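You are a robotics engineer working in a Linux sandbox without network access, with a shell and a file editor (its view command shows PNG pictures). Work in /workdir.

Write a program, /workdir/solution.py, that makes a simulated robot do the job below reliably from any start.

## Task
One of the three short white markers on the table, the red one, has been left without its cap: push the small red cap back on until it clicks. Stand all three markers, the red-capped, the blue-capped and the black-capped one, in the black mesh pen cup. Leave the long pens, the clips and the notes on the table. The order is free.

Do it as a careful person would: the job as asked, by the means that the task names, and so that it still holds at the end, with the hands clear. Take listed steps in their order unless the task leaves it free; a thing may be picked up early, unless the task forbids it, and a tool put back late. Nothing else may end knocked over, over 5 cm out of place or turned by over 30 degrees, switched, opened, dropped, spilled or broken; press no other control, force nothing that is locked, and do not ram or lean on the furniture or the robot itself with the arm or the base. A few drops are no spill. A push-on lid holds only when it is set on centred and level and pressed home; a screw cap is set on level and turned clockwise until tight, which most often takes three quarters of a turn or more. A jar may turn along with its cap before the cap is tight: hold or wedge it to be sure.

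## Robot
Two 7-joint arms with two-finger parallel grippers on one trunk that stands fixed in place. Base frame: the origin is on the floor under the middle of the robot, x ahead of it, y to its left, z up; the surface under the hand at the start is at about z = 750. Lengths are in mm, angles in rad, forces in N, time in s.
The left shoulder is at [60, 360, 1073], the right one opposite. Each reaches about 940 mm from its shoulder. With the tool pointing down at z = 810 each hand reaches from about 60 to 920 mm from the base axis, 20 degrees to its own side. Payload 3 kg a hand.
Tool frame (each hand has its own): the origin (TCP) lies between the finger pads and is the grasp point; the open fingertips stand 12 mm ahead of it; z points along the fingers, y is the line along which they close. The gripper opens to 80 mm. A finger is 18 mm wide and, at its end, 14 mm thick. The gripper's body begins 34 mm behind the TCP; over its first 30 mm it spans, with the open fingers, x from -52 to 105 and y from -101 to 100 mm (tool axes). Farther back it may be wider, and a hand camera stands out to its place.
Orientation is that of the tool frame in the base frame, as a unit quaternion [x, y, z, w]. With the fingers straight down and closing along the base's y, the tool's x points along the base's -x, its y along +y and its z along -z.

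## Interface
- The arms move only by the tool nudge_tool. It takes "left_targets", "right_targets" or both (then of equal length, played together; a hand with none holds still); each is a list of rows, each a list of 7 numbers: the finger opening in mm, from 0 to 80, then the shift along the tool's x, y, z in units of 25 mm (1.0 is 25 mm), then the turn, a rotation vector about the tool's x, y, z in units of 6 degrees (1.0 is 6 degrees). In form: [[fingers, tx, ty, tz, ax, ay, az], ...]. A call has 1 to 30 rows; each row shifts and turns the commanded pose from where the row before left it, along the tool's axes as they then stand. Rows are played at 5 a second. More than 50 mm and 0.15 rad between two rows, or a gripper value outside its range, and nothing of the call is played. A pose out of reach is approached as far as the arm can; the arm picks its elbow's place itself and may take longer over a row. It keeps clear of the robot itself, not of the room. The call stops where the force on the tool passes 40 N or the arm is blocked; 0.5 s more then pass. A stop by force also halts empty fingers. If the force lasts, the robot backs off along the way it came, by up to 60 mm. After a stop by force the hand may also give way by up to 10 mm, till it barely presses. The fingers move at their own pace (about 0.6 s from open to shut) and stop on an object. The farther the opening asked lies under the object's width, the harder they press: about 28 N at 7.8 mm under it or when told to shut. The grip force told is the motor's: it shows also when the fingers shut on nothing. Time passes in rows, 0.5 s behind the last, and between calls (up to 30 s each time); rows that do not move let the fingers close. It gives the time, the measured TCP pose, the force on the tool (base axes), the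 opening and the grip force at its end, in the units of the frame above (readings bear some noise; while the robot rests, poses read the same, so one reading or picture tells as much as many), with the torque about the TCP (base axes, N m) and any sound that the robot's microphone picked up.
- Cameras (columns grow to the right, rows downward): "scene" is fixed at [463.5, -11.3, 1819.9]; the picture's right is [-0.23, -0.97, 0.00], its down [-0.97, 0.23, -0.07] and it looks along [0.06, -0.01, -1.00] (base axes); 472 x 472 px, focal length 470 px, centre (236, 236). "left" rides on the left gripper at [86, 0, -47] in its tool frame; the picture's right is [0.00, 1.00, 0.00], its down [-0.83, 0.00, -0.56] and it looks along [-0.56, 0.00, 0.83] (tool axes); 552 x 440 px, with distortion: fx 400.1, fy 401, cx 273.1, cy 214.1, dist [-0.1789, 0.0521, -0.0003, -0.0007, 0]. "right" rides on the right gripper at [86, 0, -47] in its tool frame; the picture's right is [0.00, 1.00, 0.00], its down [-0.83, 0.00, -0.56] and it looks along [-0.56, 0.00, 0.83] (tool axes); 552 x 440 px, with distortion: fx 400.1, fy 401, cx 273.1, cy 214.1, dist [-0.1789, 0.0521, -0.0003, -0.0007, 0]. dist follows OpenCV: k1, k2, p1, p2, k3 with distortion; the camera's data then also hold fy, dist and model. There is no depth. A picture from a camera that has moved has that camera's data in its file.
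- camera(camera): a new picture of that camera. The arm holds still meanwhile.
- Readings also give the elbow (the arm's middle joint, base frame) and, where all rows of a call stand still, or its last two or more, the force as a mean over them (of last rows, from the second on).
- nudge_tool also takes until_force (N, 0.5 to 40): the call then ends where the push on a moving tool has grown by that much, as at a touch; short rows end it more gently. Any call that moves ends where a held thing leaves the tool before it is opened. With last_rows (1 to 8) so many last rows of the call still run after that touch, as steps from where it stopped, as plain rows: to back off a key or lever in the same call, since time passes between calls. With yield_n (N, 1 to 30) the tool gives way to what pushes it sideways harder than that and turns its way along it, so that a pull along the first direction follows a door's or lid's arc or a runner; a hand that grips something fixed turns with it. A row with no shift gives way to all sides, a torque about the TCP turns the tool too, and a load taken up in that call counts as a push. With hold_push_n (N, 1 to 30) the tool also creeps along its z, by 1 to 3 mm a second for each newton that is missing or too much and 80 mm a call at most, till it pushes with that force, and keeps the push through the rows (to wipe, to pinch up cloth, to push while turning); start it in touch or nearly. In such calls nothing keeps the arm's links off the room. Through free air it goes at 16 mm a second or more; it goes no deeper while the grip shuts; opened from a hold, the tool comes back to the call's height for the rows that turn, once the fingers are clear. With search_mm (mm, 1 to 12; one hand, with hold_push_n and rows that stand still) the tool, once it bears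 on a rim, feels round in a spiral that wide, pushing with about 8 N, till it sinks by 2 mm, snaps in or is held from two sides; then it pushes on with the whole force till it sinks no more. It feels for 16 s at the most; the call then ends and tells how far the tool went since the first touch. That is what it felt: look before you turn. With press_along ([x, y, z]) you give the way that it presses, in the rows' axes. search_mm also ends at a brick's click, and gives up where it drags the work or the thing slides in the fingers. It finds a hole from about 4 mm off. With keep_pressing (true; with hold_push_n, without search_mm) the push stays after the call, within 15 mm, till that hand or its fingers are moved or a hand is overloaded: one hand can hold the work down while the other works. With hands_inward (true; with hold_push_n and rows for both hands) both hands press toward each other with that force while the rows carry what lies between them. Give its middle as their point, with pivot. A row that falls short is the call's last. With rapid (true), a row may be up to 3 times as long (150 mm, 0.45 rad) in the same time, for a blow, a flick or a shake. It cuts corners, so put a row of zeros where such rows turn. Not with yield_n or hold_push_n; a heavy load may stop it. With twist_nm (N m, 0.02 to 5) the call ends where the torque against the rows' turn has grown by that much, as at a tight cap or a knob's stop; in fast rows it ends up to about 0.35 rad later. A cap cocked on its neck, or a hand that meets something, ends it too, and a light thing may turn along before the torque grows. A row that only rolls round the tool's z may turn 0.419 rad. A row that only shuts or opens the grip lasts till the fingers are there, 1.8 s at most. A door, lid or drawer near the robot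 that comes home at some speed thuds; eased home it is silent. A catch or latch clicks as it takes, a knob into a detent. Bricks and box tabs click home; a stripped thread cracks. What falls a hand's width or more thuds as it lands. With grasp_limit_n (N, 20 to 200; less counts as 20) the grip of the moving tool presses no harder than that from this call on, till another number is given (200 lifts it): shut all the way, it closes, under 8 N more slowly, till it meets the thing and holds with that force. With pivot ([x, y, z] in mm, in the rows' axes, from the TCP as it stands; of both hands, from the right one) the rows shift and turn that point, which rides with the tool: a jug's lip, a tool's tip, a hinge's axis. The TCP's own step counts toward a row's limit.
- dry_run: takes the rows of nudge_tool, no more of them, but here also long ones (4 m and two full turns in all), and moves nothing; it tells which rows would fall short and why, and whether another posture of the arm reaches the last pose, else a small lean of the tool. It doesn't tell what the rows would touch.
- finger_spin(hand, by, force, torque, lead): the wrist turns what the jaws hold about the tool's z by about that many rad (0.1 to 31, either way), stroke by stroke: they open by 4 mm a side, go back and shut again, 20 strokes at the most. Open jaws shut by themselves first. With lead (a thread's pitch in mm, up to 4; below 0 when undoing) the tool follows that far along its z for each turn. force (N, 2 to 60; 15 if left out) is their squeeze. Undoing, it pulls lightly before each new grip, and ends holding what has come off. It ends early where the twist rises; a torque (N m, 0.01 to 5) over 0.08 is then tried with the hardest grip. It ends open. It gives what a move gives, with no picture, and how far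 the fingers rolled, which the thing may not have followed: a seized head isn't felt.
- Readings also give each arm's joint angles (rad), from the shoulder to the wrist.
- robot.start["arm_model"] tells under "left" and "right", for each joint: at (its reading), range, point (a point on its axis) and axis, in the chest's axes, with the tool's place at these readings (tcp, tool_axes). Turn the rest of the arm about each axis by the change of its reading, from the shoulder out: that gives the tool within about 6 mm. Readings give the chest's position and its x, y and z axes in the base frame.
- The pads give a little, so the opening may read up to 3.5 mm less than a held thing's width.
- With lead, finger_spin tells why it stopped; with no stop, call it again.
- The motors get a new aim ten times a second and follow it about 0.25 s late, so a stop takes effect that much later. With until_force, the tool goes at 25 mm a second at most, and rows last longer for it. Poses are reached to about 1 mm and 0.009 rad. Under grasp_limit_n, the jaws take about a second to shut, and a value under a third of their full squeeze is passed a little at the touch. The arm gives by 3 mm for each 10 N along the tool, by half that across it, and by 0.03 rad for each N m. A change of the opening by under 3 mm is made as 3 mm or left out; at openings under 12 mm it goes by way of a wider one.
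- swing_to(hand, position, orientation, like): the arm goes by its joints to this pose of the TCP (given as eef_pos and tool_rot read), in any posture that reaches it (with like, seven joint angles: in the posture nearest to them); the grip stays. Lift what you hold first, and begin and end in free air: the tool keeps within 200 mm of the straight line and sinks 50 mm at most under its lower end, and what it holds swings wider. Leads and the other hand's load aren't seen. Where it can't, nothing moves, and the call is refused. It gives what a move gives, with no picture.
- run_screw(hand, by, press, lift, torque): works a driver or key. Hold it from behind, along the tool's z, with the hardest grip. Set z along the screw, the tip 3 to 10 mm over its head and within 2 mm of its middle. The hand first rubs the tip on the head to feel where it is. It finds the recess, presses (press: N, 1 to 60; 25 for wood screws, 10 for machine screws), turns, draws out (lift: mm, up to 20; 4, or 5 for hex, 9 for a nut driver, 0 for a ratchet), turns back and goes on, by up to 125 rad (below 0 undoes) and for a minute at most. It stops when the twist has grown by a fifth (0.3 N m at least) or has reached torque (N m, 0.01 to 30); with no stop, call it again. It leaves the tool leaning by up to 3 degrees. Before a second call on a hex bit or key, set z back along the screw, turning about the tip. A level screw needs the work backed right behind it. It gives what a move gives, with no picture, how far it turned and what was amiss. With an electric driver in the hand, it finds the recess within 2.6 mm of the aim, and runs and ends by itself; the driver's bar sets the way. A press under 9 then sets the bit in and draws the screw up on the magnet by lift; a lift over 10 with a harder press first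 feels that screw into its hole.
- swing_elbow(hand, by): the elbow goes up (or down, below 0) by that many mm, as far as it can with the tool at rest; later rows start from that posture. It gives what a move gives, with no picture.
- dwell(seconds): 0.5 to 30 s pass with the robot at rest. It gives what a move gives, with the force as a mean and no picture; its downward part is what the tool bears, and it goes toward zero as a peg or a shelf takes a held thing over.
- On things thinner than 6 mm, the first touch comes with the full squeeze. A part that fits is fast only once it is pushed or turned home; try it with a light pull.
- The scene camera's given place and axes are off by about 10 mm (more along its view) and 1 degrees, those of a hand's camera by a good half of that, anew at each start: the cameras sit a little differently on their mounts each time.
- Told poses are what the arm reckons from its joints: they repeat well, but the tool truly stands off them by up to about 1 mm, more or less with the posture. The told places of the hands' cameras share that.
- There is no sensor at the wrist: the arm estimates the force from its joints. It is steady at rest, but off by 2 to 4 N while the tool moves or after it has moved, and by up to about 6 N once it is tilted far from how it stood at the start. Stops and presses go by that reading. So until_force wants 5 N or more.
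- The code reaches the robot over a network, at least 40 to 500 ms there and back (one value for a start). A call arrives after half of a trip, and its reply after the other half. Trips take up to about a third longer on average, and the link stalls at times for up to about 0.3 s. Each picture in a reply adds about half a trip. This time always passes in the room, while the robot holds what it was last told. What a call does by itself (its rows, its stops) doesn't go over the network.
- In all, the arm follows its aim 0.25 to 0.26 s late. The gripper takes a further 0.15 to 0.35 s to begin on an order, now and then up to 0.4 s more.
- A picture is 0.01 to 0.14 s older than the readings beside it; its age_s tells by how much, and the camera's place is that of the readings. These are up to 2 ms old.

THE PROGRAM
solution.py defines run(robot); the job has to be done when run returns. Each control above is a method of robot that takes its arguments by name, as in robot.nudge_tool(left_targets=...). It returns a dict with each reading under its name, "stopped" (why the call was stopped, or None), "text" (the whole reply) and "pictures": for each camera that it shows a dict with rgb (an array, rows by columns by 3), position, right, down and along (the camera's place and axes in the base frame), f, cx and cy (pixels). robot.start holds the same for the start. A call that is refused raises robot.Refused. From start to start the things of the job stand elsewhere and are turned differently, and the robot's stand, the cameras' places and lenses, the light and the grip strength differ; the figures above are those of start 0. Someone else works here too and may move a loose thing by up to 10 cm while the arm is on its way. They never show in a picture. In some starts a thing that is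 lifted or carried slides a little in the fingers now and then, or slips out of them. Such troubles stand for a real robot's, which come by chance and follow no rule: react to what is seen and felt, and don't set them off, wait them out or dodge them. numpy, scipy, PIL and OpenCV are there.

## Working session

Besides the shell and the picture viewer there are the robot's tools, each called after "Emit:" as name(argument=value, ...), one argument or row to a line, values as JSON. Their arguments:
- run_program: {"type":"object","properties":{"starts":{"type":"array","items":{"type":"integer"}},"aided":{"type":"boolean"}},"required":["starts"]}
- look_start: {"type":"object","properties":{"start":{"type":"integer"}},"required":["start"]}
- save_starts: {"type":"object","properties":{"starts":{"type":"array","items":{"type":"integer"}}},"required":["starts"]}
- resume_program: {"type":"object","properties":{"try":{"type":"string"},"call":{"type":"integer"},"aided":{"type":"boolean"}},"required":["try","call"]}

Start 0 reads:
time: 0.0
left_eef_pos: [613.9, 249.1, 1108.1]
left_tool_rot: [0.0, 1.0, 0.0, 0.0]
left_contact_force: [0.0, 0.0, 0.0]
left_wrist_torque: [0.0, 0.0, 0.0]
left_grip_width: 80.0
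left_finger_force: 0.0
left_joint angles: [0.136, 0.026, 0.061, 1.939, -0.002, 1.176, 0.199]
left_elbow: [149.0, 342.8, 1387.0]
right_eef_pos: [628.1, -237.2, 1101.1]
right_tool_rot: [0.001, 1.0, 0.0, 0.0]
right_contact_force: [0.0, 0.0, 0.0]
right_wrist_torque: [0.0, 0.0, 0.0]
right_grip_width: 80.0
right_finger_force: 0.0
right_joint angles: [0.131, 0.079, 0.086, 1.892, -0.007, 1.171, 0.22]
right_elbow: [165.0, -339.1, 1381.0]
chest position: [-0.0, -0.1, 1073.0]
chest axes: [[1.0, -0.0002, 0.0], [0.0002, 1.0, 0.0], [0.0, 0.0, 1.0]]
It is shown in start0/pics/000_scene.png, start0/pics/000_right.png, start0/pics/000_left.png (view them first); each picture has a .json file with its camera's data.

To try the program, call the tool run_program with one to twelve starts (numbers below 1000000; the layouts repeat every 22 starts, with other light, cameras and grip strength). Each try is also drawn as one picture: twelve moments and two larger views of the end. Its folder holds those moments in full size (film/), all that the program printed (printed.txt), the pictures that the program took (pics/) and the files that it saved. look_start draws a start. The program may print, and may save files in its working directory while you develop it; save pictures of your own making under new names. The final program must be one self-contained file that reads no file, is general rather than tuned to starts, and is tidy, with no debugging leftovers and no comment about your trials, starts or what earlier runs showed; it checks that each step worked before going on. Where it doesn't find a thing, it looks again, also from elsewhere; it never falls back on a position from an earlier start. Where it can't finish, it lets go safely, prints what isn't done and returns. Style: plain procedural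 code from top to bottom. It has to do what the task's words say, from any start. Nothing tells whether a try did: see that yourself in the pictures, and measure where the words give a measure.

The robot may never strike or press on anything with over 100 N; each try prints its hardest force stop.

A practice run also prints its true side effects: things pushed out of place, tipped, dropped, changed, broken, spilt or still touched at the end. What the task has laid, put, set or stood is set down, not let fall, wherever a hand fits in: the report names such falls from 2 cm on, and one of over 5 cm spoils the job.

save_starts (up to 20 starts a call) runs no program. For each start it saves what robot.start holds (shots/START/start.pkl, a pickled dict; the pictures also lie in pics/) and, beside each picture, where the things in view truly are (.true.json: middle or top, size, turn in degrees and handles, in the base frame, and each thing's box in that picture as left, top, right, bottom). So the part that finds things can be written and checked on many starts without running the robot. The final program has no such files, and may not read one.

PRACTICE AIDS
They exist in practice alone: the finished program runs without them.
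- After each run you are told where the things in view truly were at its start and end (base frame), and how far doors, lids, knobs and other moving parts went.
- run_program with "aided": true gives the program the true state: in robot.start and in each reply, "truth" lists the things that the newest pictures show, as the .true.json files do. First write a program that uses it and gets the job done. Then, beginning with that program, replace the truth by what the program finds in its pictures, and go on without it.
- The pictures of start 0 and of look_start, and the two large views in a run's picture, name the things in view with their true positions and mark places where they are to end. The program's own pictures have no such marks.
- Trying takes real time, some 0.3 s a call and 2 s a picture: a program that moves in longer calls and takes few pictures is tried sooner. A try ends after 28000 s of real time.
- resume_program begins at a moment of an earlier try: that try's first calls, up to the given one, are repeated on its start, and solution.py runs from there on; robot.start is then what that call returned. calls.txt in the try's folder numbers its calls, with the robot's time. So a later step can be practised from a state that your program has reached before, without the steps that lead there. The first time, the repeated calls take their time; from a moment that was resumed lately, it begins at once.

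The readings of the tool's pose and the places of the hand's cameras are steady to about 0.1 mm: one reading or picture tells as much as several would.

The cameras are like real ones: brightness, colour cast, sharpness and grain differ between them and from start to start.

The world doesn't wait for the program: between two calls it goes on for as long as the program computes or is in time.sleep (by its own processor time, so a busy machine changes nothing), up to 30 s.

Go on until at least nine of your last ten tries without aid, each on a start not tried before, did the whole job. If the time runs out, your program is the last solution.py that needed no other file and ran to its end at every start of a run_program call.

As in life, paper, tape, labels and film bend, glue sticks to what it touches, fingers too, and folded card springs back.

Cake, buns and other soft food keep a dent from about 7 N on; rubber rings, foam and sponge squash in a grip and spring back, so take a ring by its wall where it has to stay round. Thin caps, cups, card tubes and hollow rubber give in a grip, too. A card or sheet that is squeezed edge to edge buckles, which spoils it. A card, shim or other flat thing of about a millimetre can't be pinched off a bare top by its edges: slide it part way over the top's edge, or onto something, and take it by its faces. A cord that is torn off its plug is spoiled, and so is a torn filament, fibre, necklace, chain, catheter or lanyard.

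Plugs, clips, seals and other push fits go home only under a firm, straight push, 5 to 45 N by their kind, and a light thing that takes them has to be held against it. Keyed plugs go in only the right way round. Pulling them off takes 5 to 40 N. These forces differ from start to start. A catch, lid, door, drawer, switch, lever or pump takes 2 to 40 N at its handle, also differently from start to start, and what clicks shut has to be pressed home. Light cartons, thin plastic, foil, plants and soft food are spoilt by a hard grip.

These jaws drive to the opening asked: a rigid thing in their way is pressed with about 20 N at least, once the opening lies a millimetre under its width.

```bash
cd /workdir; ls -laR . | head -50; cat start0/pics/*.json; nproc; free -g; python3 -c "import cv2, numpy, scipy; print(cv2.__version__, numpy.__version__, scipy.__version__)"; pip list 2>/dev/null
```

```text
.:
total 16
drwxr-xr-x  4 agent agent 4096 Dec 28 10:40 .
drwxr-xr-x 22 root  root  4096 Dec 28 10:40 ..
drwxr-xr-x  2 agent agent 4096 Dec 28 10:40 pics
drwxr-xr-x  3 agent agent 4096 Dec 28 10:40 start0

./pics:
total 8
drwxr-xr-x 2 agent agent 4096 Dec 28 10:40 .
drwxr-xr-x 4 agent agent 4096 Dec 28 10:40 ..

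./start0:
total 12
drwxr-xr-x 3 agent agent 4096 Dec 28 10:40 .
drwxr-xr-x 4 agent agent 4096 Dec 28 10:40 ..
drwxr-xr-x 2 agent agent 4096 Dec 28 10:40 pics

./start0/pics:
total 992
drwxr-xr-x 2 agent agent   4096 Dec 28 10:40 .
drwxr-xr-x 3 agent agent   4096 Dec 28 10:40 ..
-rw-r--r-- 1 agent agent    271 Jan  1  1970 000_left.json
-rw-r--r-- 1 agent agent 344476 Jan  1  1970 000_left.png
-rw-r--r-- 1 agent agent    272 Jan  1  1970 000_right.json
-rw-r--r-- 1 agent agent 333081 Jan  1  1970 000_right.png
-rw-r--r-- 1 agent agent    196 Jan  1  1970 000_scene.json
-rw-r--r-- 1 agent agent 310755 Jan  1  1970 000_scene.png
{"position": [528.8, 249.5, 1155.4], "right": [-0.0007, 1.0, 0.0006], "down": [0.8264, 0.0002, 0.563], "along": [0.563, 0.0009, -0.8264], "f": 400.1, "cx": 273.1, "cy": 214.1, "fy": 401.0, "dist": [-0.1789, 0.0521, -0.0003, -0.0007, 0], "model": "radial", "age_s": 0.124}{"position": [542.3, -237.5, 1149.5], "right": [-0.0001, 1.0, -0.0001], "down": [0.8261, 0.0001, 0.5636], "along": [0.5636, 0.0, -0.8261], "f": 400.1, "cx": 273.1, "cy": 214.1, "fy": 401.0, "dist": [-0.1789, 0.0521, -0.0003, -0.0007, 0], "model": "radial", "age_s": 0.108}{"position": [463.5, -11.3, 1819.9], "right": [-0.2263, -0.974, 0.0], "down": [-0.9719, 0.2259, -0.0658], "along": [0.0641, -0.0149, -0.9978], "f": 470.0, "cx": 236.0, "cy": 236.0, "age_s": 0.114}2
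               total        used        free      shared  buff/cache   available
Mem:               3           0           3           0           0           3
Swap:              0           0           0
4.12.0 2.3.5 1.16.1
```

View /workdir/start0/pics/000_scene.png

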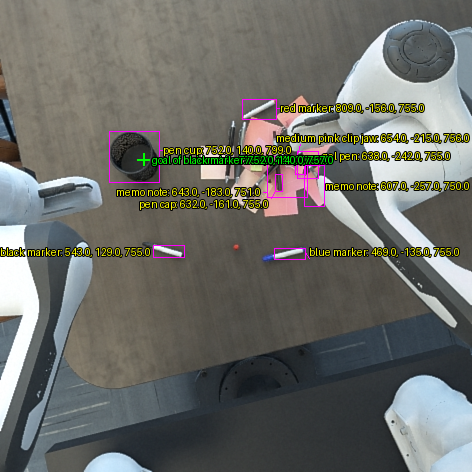

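View /workdir/start0/pics/000_right.png

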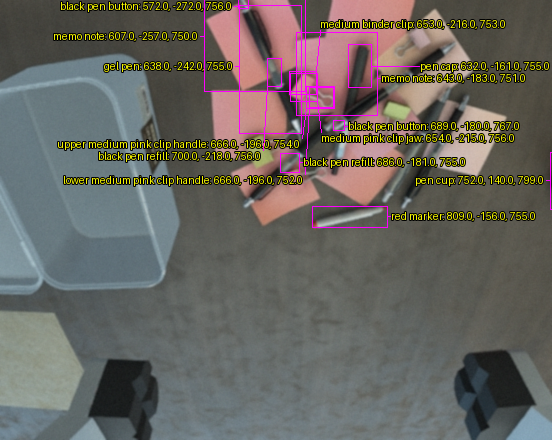

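View /workdir/start0/pics/000_left.png

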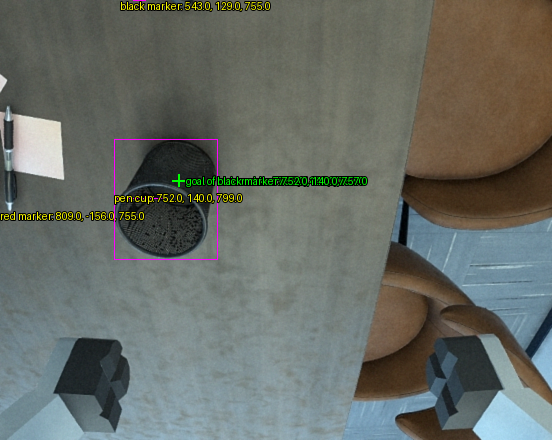

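Emit:
save_starts(
  starts=[0,1,2,3,4,5,6,7,8,9,10,11,12,13,14,15,16,17,18,19],
)

```text
shots/0: start.pkl, pics/000_scene.true.json, pics/000_right.true.json, pics/000_left.true.json
shots/1: start.pkl, pics/000_scene.true.json, pics/000_right.true.json, pics/000_left.true.json
shots/2: start.pkl, pics/000_scene.true.json, pics/000_right.true.json, pics/000_left.true.json
shots/3: start.pkl, pics/000_scene.true.json, pics/000_right.true.json, pics/000_left.true.json
shots/4: start.pkl, pics/000_scene.true.json, pics/000_right.true.json, pics/000_left.true.json
shots/5: start.pkl, pics/000_scene.true.json, pics/000_right.true.json, pics/000_left.true.json
shots/6: start.pkl, pics/000_scene.true.json, pics/000_right.true.json, pics/000_left.true.json
shots/7: start.pkl, pics/000_scene.true.json, pics/000_right.true.json, pics/000_left.true.json
shots/8: start.pkl, pics/000_scene.true.json, pics/000_right.true.json, pics/000_left.true.json
shots/9: start.pkl, pics/000_scene.true.json, pics/000_right.true.json, pics/000_left.true.json
shots/10: start.pkl, pics/000_scene.true.json, pics/000_right.true.json, pics/000_left.true.json
shots/11: start.pkl, pics/000_scene.true.json, pics/000_right.true.json, pics/000_left.true.json
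shots/12: start.pkl, pics/000_scene.true.json, pics/000_right.true.json, pics/000_left.true.json
shots/13: start.pkl, pics/000_scene.true.json, pics/000_right.true.json, pics/000_left.true.json
shots/14: start.pkl, pics/000_scene.true.json, pics/000_right.true.json, pics/000_left.true.json
shots/15: start.pkl, pics/000_scene.true.json, pics/000_right.true.json, pics/000_left.true.json
shots/16: start.pkl, pics/000_scene.true.json, pics/000_right.true.json, pics/000_left.true.json
shots/17: start.pkl, pics/000_scene.true.json, pics/000_right.true.json, pics/000_left.true.json
shots/18: start.pkl, pics/000_scene.true.json, pics/000_right.true.json, pics/000_left.true.json
shots/19: start.pkl, pics/000_scene.true.json, pics/000_right.true.json, pics/000_left.true.json
```

```bash
cd /workdir; ls -R shots/0; cat shots/0/pics/000_scene.true.json; echo; python3 -c "
import pickle
d=pickle.load(open('shots/0/start.pkl','rb'))
for k,v in d.items():
    if k=='pictures':
        for c,p in v.items():
            print(c,{a:(b if a!='rgb' else b.shape) for a,b in p.items()})
    else: print(k,':',v)
"
```

```text
shots/0:
pics
start.pkl

shots/0/pics:
000_left.json
000_left.png
000_left.true.json
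000_right.json
000_right.png
000_right.true.json
000_scene.json
000_scene.png
000_scene.true.json
{"time_s": 0.0, "things": [{"name": "red marker", "centre": [809.0, -156.0, 755.0], "size": [10.0, 10.0, 91.0], "yaw": 15.0, "tilt": 90, "foot_top_z": [748.0, 762.0], "box": [242, 99, 276, 119]}, {"name": "pen cup", "centre": [752.0, 140.0, 799.0], "size": [90.0, 90.0, 97.0], "yaw": -77.0, "tilt": 0, "foot_top_z": [750.0, 847.0], "box": [109, 131, 159, 182]}, {"name": "blue marker", "centre": [469.0, -135.0, 755.0], "size": [10.0, 10.0, 91.0], "yaw": 0.0, "tilt": 90, "foot_top_z": [749.0, 761.0], "box": [274, 248, 305, 259]}, {"name": "black marker", "centre": [543.0, 129.0, 755.0], "size": [10.0, 10.0, 91.0], "yaw": -30.0, "tilt": 90, "foot_top_z": [749.0, 761.0], "box": [153, 245, 184, 257]}, {"name": "black pen button", "centre": [689.0, -180.0, 767.0], "handles": [[692.0, -184.0, 768.0]], "moves": "slides", "axis": [-0.59, 0.81, -0.09], "now": -0.0, "shut_open": [0.0, 7.0]}, {"name": "gel pen", "centre": [638.0, -242.0, 755.0], "size": [15.0, 11.0, 135.0], "yaw": 113.0, "tilt": 90, "foot_top_z": [749.0, 762.0], "box": [297, 151, 318, 178]}, {"name": "medium pink clip jaw", "centre": [654.0, -215.0, 756.0], "moves": "turns", "axis": [0.85, -0.53, -0.02], "pivot": [649.0, -222.0, 759.0], "now": -0.0, "shut_open": [0.0, 36.0], "box": [295, 162, 305, 174]}, {"name": "medium binder clip", "centre": [653.0, -216.0, 753.0], "size": [17.0, 25.0, 7.0], "yaw": 58.0, "tilt": 3, "foot_top_z": [749.0, 758.0]}, {"name": "upper medium pink clip handle", "centre": [666.0, -196.0, 754.0], "handles": [[672.0, -185.0, 753.0]], "moves": "turns", "axis": [0.85, -0.53, -0.02], "pivot": [657.0, -209.0, 755.0], "now": -0.0, "shut_open": [0.0, 163.0]}, {"name": "black pen button", "centre": [572.0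, -272.0, 756.0], "handles": [[566.0, -274.0, 756.0]], "moves": "slides", "axis": [0.92, 0.38, 0.0], "now": -0.0, "shut_open": [0.0, 7.0]}, {"name": "memo note", "centre": [607.0, -257.0, 750.0], "corners": [[657.0, -276.0, 750.0], [627.0, -207.0, 750.0], [557.0, -237.0, 750.0], [588.0, -307.0, 750.0]], "top_z": 750.0, "own_corners": [[588.0, -307.0, 750.0], [657.0, -276.0, 750.0], [627.0, -207.0, 750.0], [557.0, -237.0, 750.0]], "lies_open": 1.0, "box": [304, 165, 324, 206]}, {"name": "black pen refill", "centre": [700.0, -218.0, 756.0], "moves": "slides", "axis": [0.92, 0.38, 0.0], "now": -0.0, "shut_open": [0.0, 7.0]}, {"name": "lower medium pink clip handle", "centre": [666.0, -196.0, 752.0], "handles": [[672.0, -186.0, 751.0]], "moves": "turns", "axis": [-0.85, 0.53, 0.02], "pivot": [657.0, -209.0, 753.0], "now": -0.0, "shut_open": [0.0, 163.0]}, {"name": "pen cap", "centre": [632.0, -161.0, 755.0], "size": [13.0, 11.0, 40.0], "yaw": 82.0, "tilt": 90, "foot_top_z": [747.0, 763.0], "box": [275, 174, 282, 191]}, {"name": "black pen refill", "centre": [686.0, -181.0, 755.0], "moves": "slides", "axis": [-0.73, 0.69, 0.0], "now": -0.0, "shut_open": [0.0, 7.0]}, {"name": "memo note", "centre": [643.0, -183.0, 751.0], "corners": [[684.0, -218.0, 750.0], [678.0, -142.0, 751.0], [603.0, -148.0, 751.0], [609.0, -223.0, 756.0]], "top_z": 756.0, "own_corners": [[678.0, -142.0, 751.0], [603.0, -148.0, 751.0], [609.0, -223.0, 756.0], [684.0, -218.0, 750.0]], "lies_open": 1.0, "box": [267, 156, 307, 197]}]}
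stopped : None
text : time: 0.0
left_eef_pos: [613.9, 249.1, 1108.1]
left_tool_rot: [0.0, 1.0, 0.0, 0.0]
left_contact_force: [0.0, 0.0, 0.0]
left_wrist_torque: [0.0, 0.0, 0.0]
left_grip_width: 80.0
left_finger_force: 0.0
left_joint angles: [0.136, 0.026, 0.061, 1.939, -0.002, 1.176, 0.199]
left_elbow: [149.0, 342.8, 1387.0]
right_eef_pos: [628.1, -237.2, 1101.1]
right_tool_rot: [0.001, 1.0, 0.0, 0.0]
right_contact_force: [0.0, 0.0, 0.0]
right_wrist_torque: [0.0, 0.0, 0.0]
right_grip_width: 80.0
right_finger_force: 0.0
right_joint angles: [0.131, 0.079, 0.086, 1.892, -0.007, 1.171, 0.22]
right_elbow: [165.0, -339.1, 1381.0]
chest position: [-0.0, -0.1, 1073.0]
chest axes: [[1.0, -0.0002, 0.0], [0.0002, 1.0, 0.0], [0.0, 0.0, 1.0]]
time : 0.0
left_eef_pos : [613.9, 249.1, 1108.1]
left_tool_rot : [0.0, 1.0, 0.0, 0.0]
left_contact_force : [0.0, 0.0, 0.0]
left_wrist_torque : [0.0, 0.0, 0.0]
left_grip_width : 80.0
left_finger_force : 0.0
left_joint angles : [0.136, 0.026, 0.061, 1.939, -0.002, 1.176, 0.199]
left_elbow : [149.0, 342.8, 1387.0]
right_eef_pos : [628.1, -237.2, 1101.1]
right_tool_rot : [0.001, 1.0, 0.0, 0.0]
right_contact_force : [0.0, 0.0, 0.0]
right_wrist_torque : [0.0, 0.0, 0.0]
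right_grip_width : 80.0
right_finger_force : 0.0
right_joint angles : [0.131, 0.079, 0.086, 1.892, -0.007, 1.171, 0.22]
right_elbow : [165.0, -339.1, 1381.0]
chest position : [-0.0, -0.1, 1073.0]
chest axes : [[1.0, -0.0002, 0.0], [0.0002, 1.0, 0.0], [0.0, 0.0, 1.0]]
scene {'position': array([ 463.5,  -11.3, 1819.9]), 'right': array([-0.2263, -0.974 ,  0.    ]), 'down': array([-0.9719,  0.2259, -0.0658]), 'along': array([ 0.0641, -0.0149, -0.9978]), 'f': 470.0, 'cx': 236.0, 'cy': 236.0, 'age_s': 0.114, 'rgb': (472, 472, 3)}
right {'position': array([ 542.3, -237.5, 1149.5]), 'right': array([-1.e-04,  1.e+00, -1.e-04]), 'down': array([8.261e-01, 1.000e-04, 5.636e-01]), 'along': array([ 0.5636,  0.    , -0.8261]), 'f': 400.1, 'cx': 273.1, 'cy': 214.1, 'fy': 401.0, 'dist': array([-0.1789,  0.0521, -0.0003, -0.0007,  0.    ]), 'model': 'radial', 'age_s': 0.108, 'rgb': (440, 552, 3)}
left {'position': array([ 528.8,  249.5, 1155.4]), 'right': array([-7.e-04,  1.e+00,  6.e-04]), 'down': array([8.264e-01, 2.000e-04, 5.630e-01]), 'along': array([ 0.563 ,  0.0009, -0.8264]), 'f': 400.1, 'cx': 273.1, 'cy': 214.1, 'fy': 401.0, 'dist': array([-0.1789,  0.0521, -0.0003, -0.0007,  0.    ]), 'model': 'radial', 'age_s': 0.124, 'rgb': (440, 552, 3)}
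arm_model : {'left': {'at': [0.13666, 0.0267, 0.06178, 1.93906, -0.00244, 1.17635, 0.19932], 'range': [[-2.86234, 2.86234], [-1.72788, 1.72788], [-2.86234, 2.86234], [0.10472, 3.03687], [-2.86234, 2.86234], [-0.57596, 3.12414], [-3.64774, 2.07694]], 'point': [[60.0, 360.0, 0.0], [60.0, 360.0, 0.0], [68.3, 358.9, 315.9], [149.2, 342.6, 313.7], [527.8, 266.3, 242.1], [527.8, 266.3, 242.1], [614.0, 248.9, 135.1]], 'axis': [[0.0, 0.0, -1.0], [0.1363, 0.9907, 0.0], [-0.0264, 0.0036, -0.9996], [0.1972, 0.9804, -0.0016], [-0.9048, 0.1827, 0.3847], [0.1982, 0.9802, 0.0007], [0.0004, -0.0007, 1.0]], 'slides': [False, False, False, False, False, False, False], 'tcp': [614.0, 249.0, 35.1], 'tool_axes': [[-1.0, 0.0001, 0.0004], [0.0001, 1.0, 0.0007], [-0.0004, 0.0007, -1.0]]}, 'right': {'at': [0.1309, 0.07941, 0.085, 1.89159, -0.00785, 1.17042, 0.21974], 'range': [[-2.86234, 2.86234], [-1.72788, 1.72788], [-2.86234, 2.86234], [0.10472, 3.03687], [-2.86234, 2.86234], [-0.57596, 3.12414], [-3.64774, 2.07694]], 'point': [[60.0, -360.0, 0.0], [60.0, -360.0, 0.0], [84.8, -356.7, 315.0], [165.2, -339.1, 308.5], [542.0, -256.1, 235.0], [542.0, -256.1, 235.0], [627.9, -237.0, 128.0]], 'axis': [[0.0, 0.0, 1.0], [-0.1305, 0.9914, 0.0], [0.0786, 0.0104, 0.9969], [-0.2139, 0.9768, 0.0067], [0.8992, 0.1996, -0.3893], [-0.2169, 0.9762, -0.0004], [0.0007, -0.0003, -1.0]], 'slides': [False, False, False, False, False, False, False], 'tcp': [628.0, -237.0, 28.0], 'tool_axes': [[-1.0, 0.001, -0.0007], [0.001, 1.0, -0.0003], [0.0007, -0.0003, -1.0]]}}
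```

```bash
cd /workdir; mkdir -p tmp; python3 -c "
import pickle, json, cv2, numpy as np
ims=[]
for s in range(20):
    d=pickle.load(open(f'shots/{s}/start.pkl','rb'))
    im=d['pictures']['scene']['rgb'][:,:,::-1].copy()
    cv2.putText(im,str(s),(5,25),0,0.9,(0,255,255),2)
    ims.append(cv2.resize(im,(472,472)))
    names={}
    for c in ['scene','left','right']:
        for t in json.load(open(f'shots/{s}/pics/000_{c}.true.json'))['things']:
            if 'marker' in t['name'] or 'cup' in t['name'] or 'red' in t['name']:
                names[t['name']]=t
    print(s, d['left_eef_pos'], d['right_eef_pos'], d['pictures']['scene']['position'], d['pictures']['scene']['rgb'].shape, d['pictures']['left']['f'], d['chest position'])
    for n,t in sorted(names.items()): print('    ',n,t['centre'],t.get('size'),t.get('yaw'),t.get('tilt'),t.get('foot_top_z'))
for k in range(0,20,6):
    a=ims[k:k+6]
    while len(a)<6: a.append(np.zeros_like(ims[0]))
    cv2.imwrite(f'tmp/m{k}.png',np.vstack([np.hstack(a[:3]),np.hstack(a[3:])]))
"
```

```text
0 [613.9, 249.1, 1108.1] [628.1, -237.2, 1101.1] [ 463.5  -11.3 1819.9] (472, 472, 3) 400.1 [-0.0, -0.1, 1073.0]
     black marker [543.0, 129.0, 755.0] [10.0, 10.0, 91.0] -30.0 90 [749.0, 761.0]
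     blue marker [469.0, -135.0, 755.0] [10.0, 10.0, 91.0] 0.0 90 [749.0, 761.0]
     pen cup [752.0, 140.0, 799.0] [90.0, 90.0, 97.0] -77.0 0 [750.0, 847.0]
     red marker [809.0, -156.0, 755.0] [10.0, 10.0, 91.0] 15.0 90 [748.0, 762.0]
1 [599.1, 337.6, 1096.6] [623.5, -287.0, 1087.5] [ 590.5 -142.  1815.5] (472, 472, 3) 400.1 [-0.0, -0.1, 1073.1]
     black marker [543.0, 129.0, 755.0] [10.0, 10.0, 91.0] -30.0 90 [749.0, 761.0]
     blue marker [469.0, -135.0, 755.0] [10.0, 10.0, 91.0] 0.0 90 [749.0, 761.0]
     pen cup [723.0, 290.0, 799.0] [90.0, 90.0, 97.0] -38.0 0 [750.0, 847.0]
     red marker [809.0, -156.0, 755.0] [10.0, 10.0, 91.0] 15.0 90 [748.0, 762.0]
2 [519.2, 187.7, 1094.0] [487.0, -168.9, 1083.5] [ 442.7  -64.5 1809.6] (472, 472, 3) 400.1 [-0.0, 0.1, 1073.2]
     black marker [493.0, 129.0, 755.0] [10.0, 10.0, 91.0] -30.0 90 [749.0, 761.0]
     blue marker [419.0, -135.0, 755.0] [10.0, 10.0, 91.0] 0.0 90 [749.0, 761.0]
     marker cap [460.0, -31.0, 763.0] [12.0, 11.0, 26.0] -90.0 0 [750.0, 776.0]
     pen cup [748.0, 170.0, 799.0] [90.0, 90.0, 97.0] -173.0 0 [750.0, 847.0]
     red marker [759.0, -156.0, 755.0] [10.0, 10.0, 91.0] 15.0 90 [748.0, 762.0]
3 [628.6, 168.8, 1129.0] [546.2, -293.3, 1113.9] [ 296.2 -130.2 1804.1] (472, 472, 3) 400.1 [0.1, 0.1, 1073.0]
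     black marker [493.0, 79.0, 755.0] [10.0, 10.0, 91.0] -30.0 90 [749.0, 761.0]
     blue marker [419.0, -184.0, 755.0] [10.0, 10.0, 91.0] 0.0 90 [749.0, 761.0]
     pen cup [681.0, 186.0, 799.0] [90.0, 90.0, 97.0] -91.0 0 [750.0, 847.0]
     red marker [759.0, -205.0, 755.0] [10.0, 10.0, 91.0] 15.0 90 [748.0, 762.0]
4 [482.7, 200.3, 1067.2] [604.0, -254.0, 1067.0] [ 811.9  -22.9 1733.3] (472, 472, 3) 400.1 [0.1, -0.1, 1073.0]
     black marker [493.0, 129.0, 755.0] [10.0, 10.0, 91.0] -30.0 90 [749.0, 761.0]
     blue marker [419.0, -135.0, 755.0] [10.0, 10.0, 91.0] 0.0 90 [749.0, 761.0]
     marker cap [513.0, 163.0, 755.0] [12.0, 11.0, 26.0] -30.0 90 [748.0, 762.0]
     pen cup [775.0, 173.0, 799.0] [90.0, 90.0, 97.0] 31.0 0 [750.0, 847.0]
     red marker [759.0, -156.0, 755.0] [10.0, 10.0, 91.0] 15.0 90 [748.0, 762.0]
5 [597.3, 257.3, 1100.3] [597.9, -270.0, 1071.8] [ 405.3  -72.2 1786.7] (472, 472, 3) 400.1 [-0.2, -0.1, 1072.9]
     black marker [543.0, 129.0, 755.0] [10.0, 10.0, 91.0] -30.0 90 [749.0, 761.0]
     blue marker [469.0, -135.0, 755.0] [10.0, 10.0, 91.0] 0.0 90 [749.0, 761.0]
     pen cup [825.0, 201.0, 799.0] [90.0, 90.0, 97.0] -28.0 0 [750.0, 847.0]
     red marker [809.0, -156.0, 755.0] [10.0, 10.0, 91.0] 15.0 90 [748.0, 762.0]
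6 [498.5, 164.2, 1133.3] [489.8, -246.5, 1106.9] [ 571.6  -81.3 1827.3] (472, 472, 3) 400.1 [-0.0, 0.1, 1073.0]
     black marker [543.0, 129.0, 755.0] [10.0, 10.0, 91.0] -30.0 90 [749.0, 761.0]
     blue marker [469.0, -135.0, 755.0] [10.0, 10.0, 91.0] 0.0 90 [749.0, 761.0]
     marker cap [470.0, -95.0, 755.0] [12.0, 11.0, 26.0] 0.0 90 [748.0, 762.0]
     pen cup [693.0, 261.0, 799.0] [90.0, 90.0, 97.0] -101.0 0 [750.0, 847.0]
     red marker [809.0, -156.0, 755.0] [10.0, 10.0, 91.0] 15.0 90 [748.0, 762.0]
7 [617.2, 321.9, 1162.4] [531.5, -154.8, 1134.6] [ 209.4  148.2 1757.9] (472, 472, 3) 400.1 [0.1, -0.1, 1073.0]
     black marker [493.0, 179.0, 755.0] [10.0, 10.0, 91.0] -30.0 90 [749.0, 761.0]
     blue marker [419.0, -84.0, 755.0] [10.0, 10.0, 91.0] 0.0 90 [749.0, 761.0]
     pen cup [781.0, 132.0, 799.0] [90.0, 90.0, 97.0] 31.0 0 [750.0, 847.0]
     red marker [759.0, -105.0, 755.0] [10.0, 10.0, 91.0] 15.0 90 [748.0, 762.0]
8 [506.9, 113.5, 1096.2] [469.6, -220.9, 1074.0] [ 727.6 -247.6 1766.4] (472, 472, 3) 400.1 [0.1, -0.0, 1073.0]
     black marker [543.0, 79.0, 755.0] [10.0, 10.0, 91.0] -30.0 90 [749.0, 761.0]
     blue marker [469.0, -185.0, 755.0] [10.0, 10.0, 91.0] 0.0 90 [749.0, 761.0]
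     marker cap [563.0, 113.0, 755.0] [12.0, 11.0, 26.0] -30.0 90 [748.0, 762.0]
     pen cup [704.0, 47.0, 799.0] [90.0, 90.0, 97.0] -20.0 0 [750.0, 847.0]
     red marker [809.0, -206.0, 755.0] [10.0, 10.0, 91.0] 15.0 90 [748.0, 762.0]
9 [548.5, 282.4, 1077.7] [584.9, -306.9, 1066.2] [ 757.7   72.8 1776.1] (472, 472, 3) 400.1 [-0.0, 0.0, 1073.2]
     black marker [543.0, 129.0, 755.0] [10.0, 10.0, 91.0] -30.0 90 [749.0, 761.0]
     blue marker [469.0, -135.0, 755.0] [10.0, 10.0, 91.0] 0.0 90 [749.0, 761.0]
     pen cup [675.0, 159.0, 799.0] [90.0, 90.0, 97.0] -3.0 0 [750.0, 847.0]
     red marker [809.0, -156.0, 755.0] [10.0, 10.0, 91.0] 15.0 90 [748.0, 762.0]
10 [547.2, 133.0, 1114.5] [509.5, -328.0, 1149.6] [ 629.  -305.3 1769.4] (472, 472, 3) 400.1 [0.1, 0.2, 1072.9]
     black marker [543.0, 79.0, 755.0] [10.0, 10.0, 91.0] -30.0 90 [749.0, 761.0]
     blue marker [469.0, -184.0, 755.0] [10.0, 10.0, 91.0] 0.0 90 [749.0, 761.0]
     marker cap [510.0, -80.0, 763.0] [12.0, 11.0, 26.0] -90.0 0 [750.0, 776.0]
     pen cup [722.0, 129.0, 799.0] [90.0, 90.0, 97.0] 62.0 0 [750.0, 847.0]
     red marker [809.0, -205.0, 755.0] [10.0, 10.0, 91.0] 15.0 90 [748.0, 762.0]
11 [492.8, 228.3, 1076.3] [625.4, -167.2, 1126.8] [ 688.2  165.1 1799. ] (472, 472, 3) 400.1 [-0.1, -0.1, 1073.1]
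     black marker [543.0, 179.0, 755.0] [10.0, 10.0, 91.0] -30.0 90 [749.0, 761.0]
     blue marker [469.0, -85.0, 755.0] [10.0, 10.0, 91.0] 0.0 90 [749.0, 761.0]
     marker cap [510.0, 19.0, 763.0] [12.0, 11.0, 26.0] -90.0 0 [750.0, 776.0]
     pen cup [902.0, 219.0, 799.0] [90.0, 90.0, 97.0] -52.0 0 [750.0, 847.0]
     red marker [809.0, -106.0, 755.0] [10.0, 10.0, 91.0] 15.0 90 [748.0, 762.0]
12 [520.2, 268.2, 1092.0] [574.4, -175.6, 1130.8] [ 554.6  206.5 1845.5] (472, 472, 3) 400.1 [0.2, 0.1, 1072.8]
     black marker [493.0, 129.0, 755.0] [10.0, 10.0, 91.0] -30.0 90 [749.0, 761.0]
     blue marker [419.0, -135.0, 755.0] [10.0, 10.0, 91.0] 0.0 90 [749.0, 761.0]
     marker cap [513.0, 163.0, 755.0] [12.0, 11.0, 26.0] -30.0 90 [748.0, 762.0]
     pen cup [649.0, 291.0, 799.0] [90.0, 90.0, 97.0] 110.0 0 [750.0, 847.0]
     red marker [759.0, -156.0, 755.0] [10.0, 10.0, 91.0] 15.0 90 [748.0, 762.0]
13 [476.0, 272.6, 1062.3] [541.1, -150.4, 1166.4] [ 939.2  175.7 2125.1] (472, 472, 3) 400.1 [0.0, 0.0, 1073.1]
     black marker [543.0, 179.0, 755.0] [10.0, 10.0, 91.0] -30.0 90 [749.0, 761.0]
     blue marker [469.0, -85.0, 755.0] [10.0, 10.0, 91.0] 0.0 90 [749.0, 761.0]
     marker cap [510.0, 19.0, 763.0] [12.0, 11.0, 26.0] -90.0 0 [750.0, 776.0]
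     pen cup [732.0, 302.0, 799.0] [90.0, 90.0, 97.0] -133.0 0 [750.0, 847.0]
     red marker [809.0, -106.0, 755.0] [10.0, 10.0, 91.0] 15.0 90 [748.0, 762.0]
14 [487.6, 168.3, 1136.7] [525.8, -316.3, 1142.9] [ 819.8 -240.9 1736.2] (472, 472, 3) 400.1 [-0.2, -0.0, 1072.8]
     black marker [543.0, 79.0, 755.0] [10.0, 10.0, 91.0] -30.0 90 [749.0, 761.0]
     blue marker [469.0, -184.0, 755.0] [10.0, 10.0, 91.0] 0.0 90 [749.0, 761.0]
     marker cap [563.0, 113.0, 755.0] [12.0, 11.0, 26.0] -30.0 90 [748.0, 762.0]
     pen cup [672.0, 29.0, 799.0] [90.0, 90.0, 97.0] -167.0 0 [750.0, 847.0]
     red marker [809.0, -205.0, 755.0] [10.0, 10.0, 91.0] 15.0 90 [748.0, 762.0]
15 [545.9, 214.5, 1163.5] [644.4, -259.9, 1124.2] [ 372.8  -89.9 1803.3] (472, 472, 3) 400.1 [0.2, 0.2, 1073.0]
     black marker [543.0, 129.0, 755.0] [10.0, 10.0, 91.0] -30.0 90 [749.0, 761.0]
     blue marker [469.0, -135.0, 755.0] [10.0, 10.0, 91.0] 0.0 90 [749.0, 761.0]
     pen cup [703.0, 211.0, 799.0] [90.0, 90.0, 97.0] 30.0 0 [750.0, 847.0]
     red marker [809.0, -156.0, 755.0] [10.0, 10.0, 91.0] 15.0 90 [748.0, 762.0]
16 [512.6, 254.6, 1108.0] [586.2, -224.4, 1058.6] [ 814.2  173.3 1810.6] (472, 472, 3) 400.1 [0.1, 0.1, 1073.2]
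     black marker [543.0, 129.0, 755.0] [10.0, 10.0, 91.0] -30.0 90 [749.0, 761.0]
     blue marker [469.0, -135.0, 755.0] [10.0, 10.0, 91.0] 0.0 90 [749.0, 761.0]
     pen cup [617.0, 338.0, 799.0] [90.0, 90.0, 97.0] 174.0 0 [750.0, 847.0]
     red marker [809.0, -156.0, 755.0] [10.0, 10.0, 91.0] 15.0 90 [748.0, 762.0]
17 [584.7, 242.0, 1074.0] [521.4, -199.4, 1096.2] [ 365.4    9.  1776.8] (472, 472, 3) 400.1 [0.0, 0.0, 1073.1]
     black marker [493.0, 179.0, 755.0] [10.0, 10.0, 91.0] -30.0 90 [749.0, 761.0]
     blue marker [419.0, -85.0, 755.0] [10.0, 10.0, 91.0] 0.0 90 [749.0, 761.0]
     marker cap [513.0, 213.0, 755.0] [12.0, 11.0, 26.0] -30.0 90 [748.0, 762.0]
     pen cup [856.0, 64.0, 799.0] [90.0, 90.0, 97.0] -133.0 0 [750.0, 847.0]
     red marker [759.0, -106.0, 755.0] [10.0, 10.0, 91.0] 15.0 90 [748.0, 762.0]
18 [528.4, 187.5, 1124.4] [631.6, -200.5, 1096.1] [ 611.5  -11.5 1829.2] (472, 472, 3) 400.1 [-0.2, 0.0, 1073.2]
     black marker [543.0, 129.0, 755.0] [10.0, 10.0, 91.0] -30.0 90 [749.0, 761.0]
     blue marker [469.0, -135.0, 755.0] [10.0, 10.0, 91.0] 0.0 90 [749.0, 761.0]
     pen cup [908.0, 255.0, 799.0] [90.0, 90.0, 97.0] -46.0 0 [750.0, 847.0]
     red marker [809.0, -156.0, 755.0] [10.0, 10.0, 91.0] 15.0 90 [748.0, 762.0]
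19 [511.8, 158.2, 1161.3] [553.6, -235.6, 1134.9] [ 667.1  -58.  1792.7] (472, 472, 3) 400.1 [-0.1, -0.2, 1073.0]
     black marker [543.0, 129.0, 755.0] [10.0, 10.0, 91.0] -30.0 90 [749.0, 761.0]
     blue marker [469.0, -135.0, 755.0] [10.0, 10.0, 91.0] 0.0 90 [749.0, 761.0]
     pen cup [755.0, 113.0, 799.0] [90.0, 90.0, 97.0] -31.0 0 [750.0, 847.0]
     red marker [809.0, -156.0, 755.0] [10.0, 10.0, 91.0] 15.0 90 [748.0, 762.0]
```

View /workdir/tmp/m0.png

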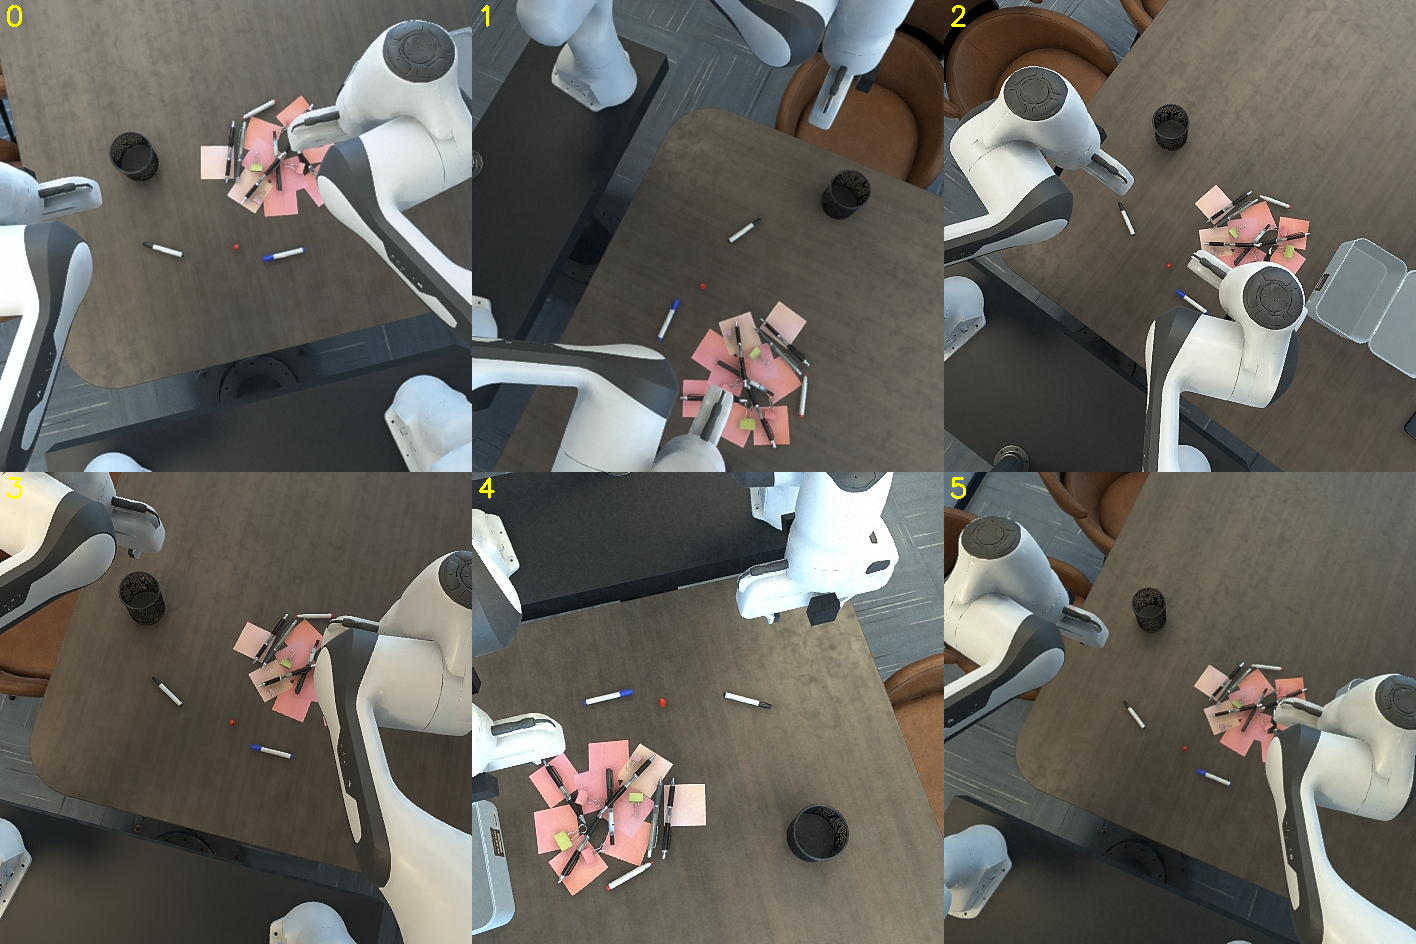

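View /workdir/tmp/m6.png

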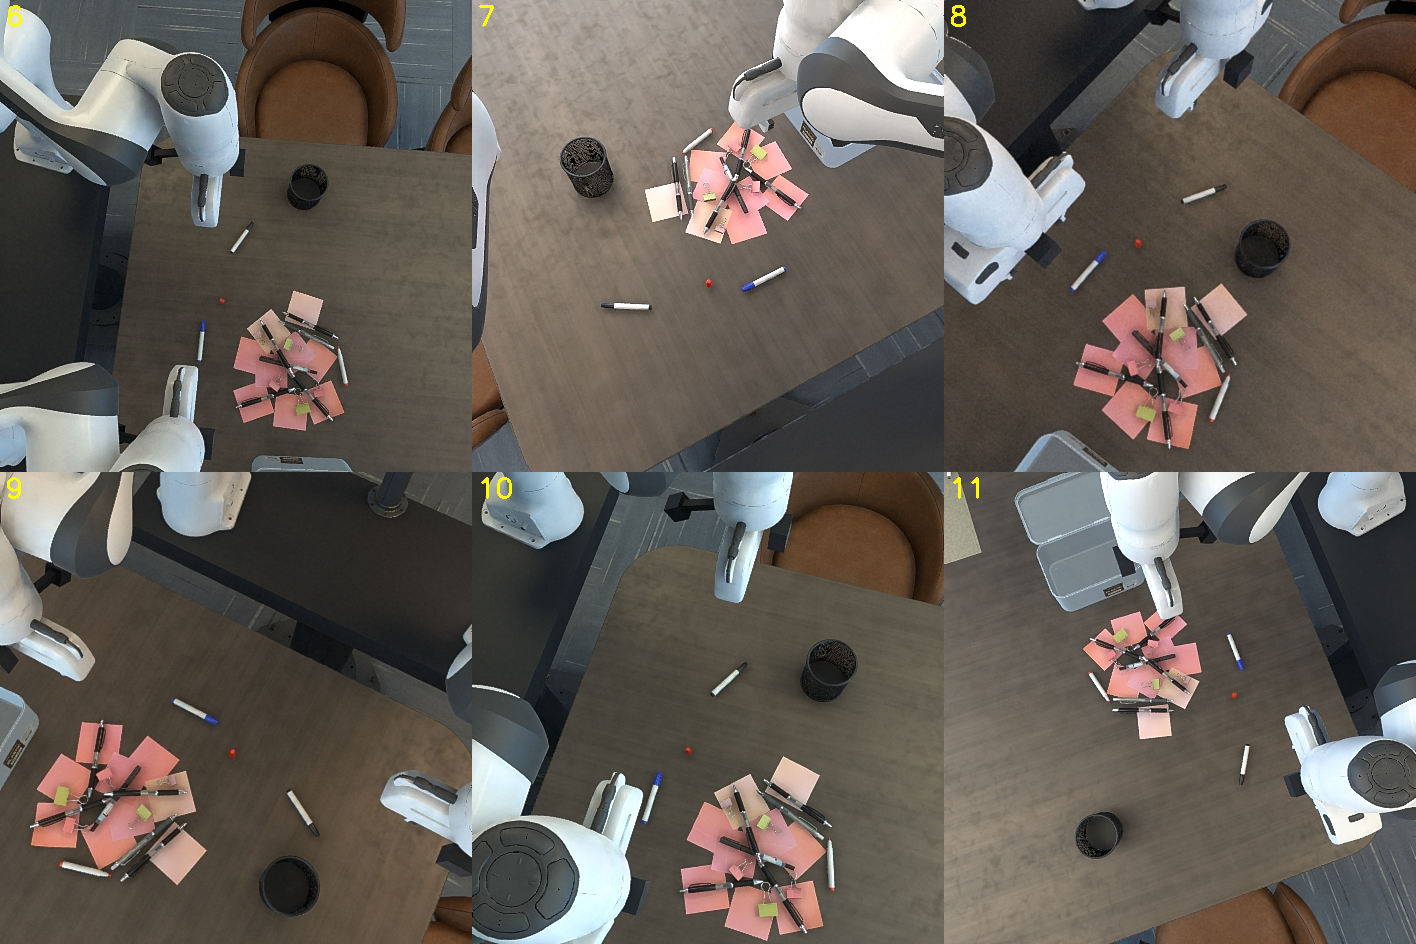

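View /workdir/tmp/m12.png

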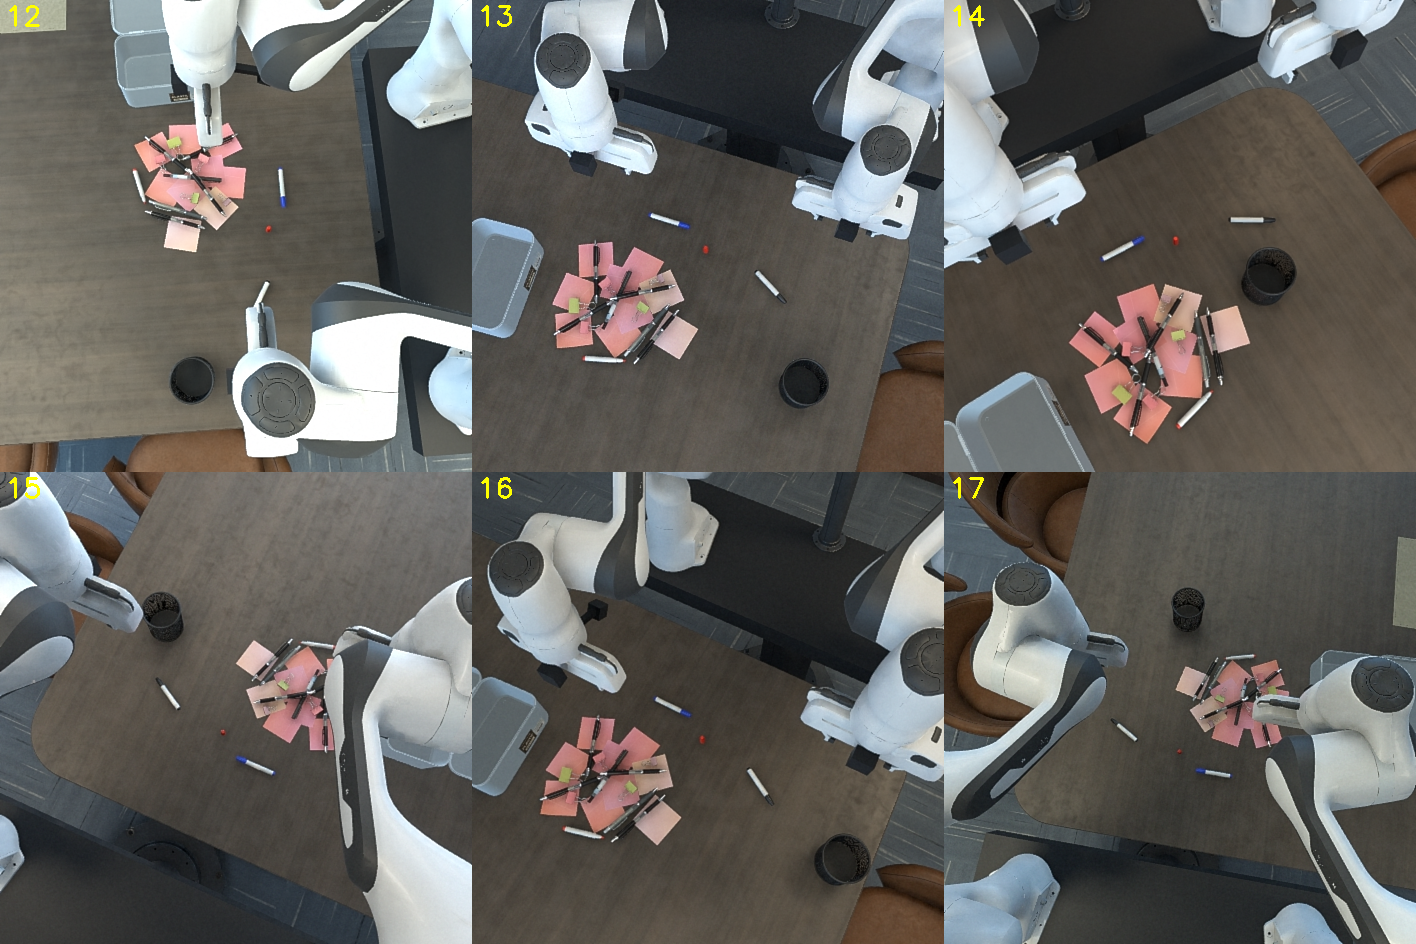

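```bash
cd /workdir; cat > lib_motion.py <<'EOF'
import numpy as np
from scipy.spatial.transform import Rotation as Rot

def pose_of(r, hand):
    return np.array(r[hand + '_eef_pos'], float), Rot.from_quat(r[hand + '_tool_rot']).as_matrix()

def down(yaw_deg, pitch_deg=0):
    base = np.diag([-1., 1., -1.])
    return Rot.from_euler('z', yaw_deg, degrees=True).as_matrix() @ base @ Rot.from_euler('y', pitch_deg, degrees=True).as_matrix()

def rows_between(p0, R0, p1, R1, grip, step=40., turn=0.13, n=None):
    rv = Rot.from_matrix(R0.T @ R1).as_rotvec()
    if n is None:
        n = max(1, int(np.ceil(np.linalg.norm(p1 - p0) / step)), int(np.ceil(np.linalg.norm(rv) / turn)))
    rows, R = [], R0
    for i in range(n):
        d = R.T @ (p1 - p0) / n
        rows.append([grip, *(d / 25), *(rv / n / np.radians(6))])
        R = R @ Rot.from_rotvec(rv / n).as_matrix()
    return [[float(v) for v in r] for r in rows]
EOF
cat > explore1.py <<'EOF'
import pickle
def run(robot):
    st = {'r': robot.start}
    def go(hand, p, R, g=80):
        p0, R0 = pose_of(st['r'], hand)
        rows = rows_between(p0, R0, np.array(p, float), R, g)
        for i in range(0, len(rows), 30):
            st['r'] = robot.nudge_tool(**{hand + '_targets': rows[i:i+30]})
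        p1, R1 = pose_of(st['r'], hand)
        print(hand, p, '->', p1, np.degrees(Rot.from_matrix(R1.T @ R).as_rotvec()).round(2), st['r']['stopped'], list(st['r']['pictures'].keys()), st['r']['time'])
    def shot(hand):
        r = robot.camera(camera=hand)
        print({k: v for k, v in r.items() if k not in ('pictures',)} if False else list(r.keys()))
        return r
    go('right', [510, -31, 900], down(0)); 
    print(st['r']['text'])
    r = shot('right'); print(r['text']); print(r.get('truth'))
    go('right', [510, -31, 830], down(0)); shot('right')
    go('right', [510, -31, 800], down(0)); shot('right')
    go('right', [550, -31, 830], down(0, -30)); shot('right')
    go('right', [469, -135, 830], down(90)); shot('right')
    go('right', [469, -135, 820], down(0)); shot('right')
    go('right', [809, -156, 900], down(0)); shot('right')
    go('right', [809, -156, 820], down(15)); shot('right')
    go('right', [809, -156, 820], down(-75)); shot('right')
    go('left', [543, 129, 830], down(-30)); shot('left')
    go('left', [543, 129, 950], down(0))
    go('left', [752, 140, 950], down(0)); shot('left')
    go('left', [790, 140, 950], down(0, -30)); shot('left')
EOF
cat lib_motion.py explore1.py > solution.py
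```

```text
(no output)
```

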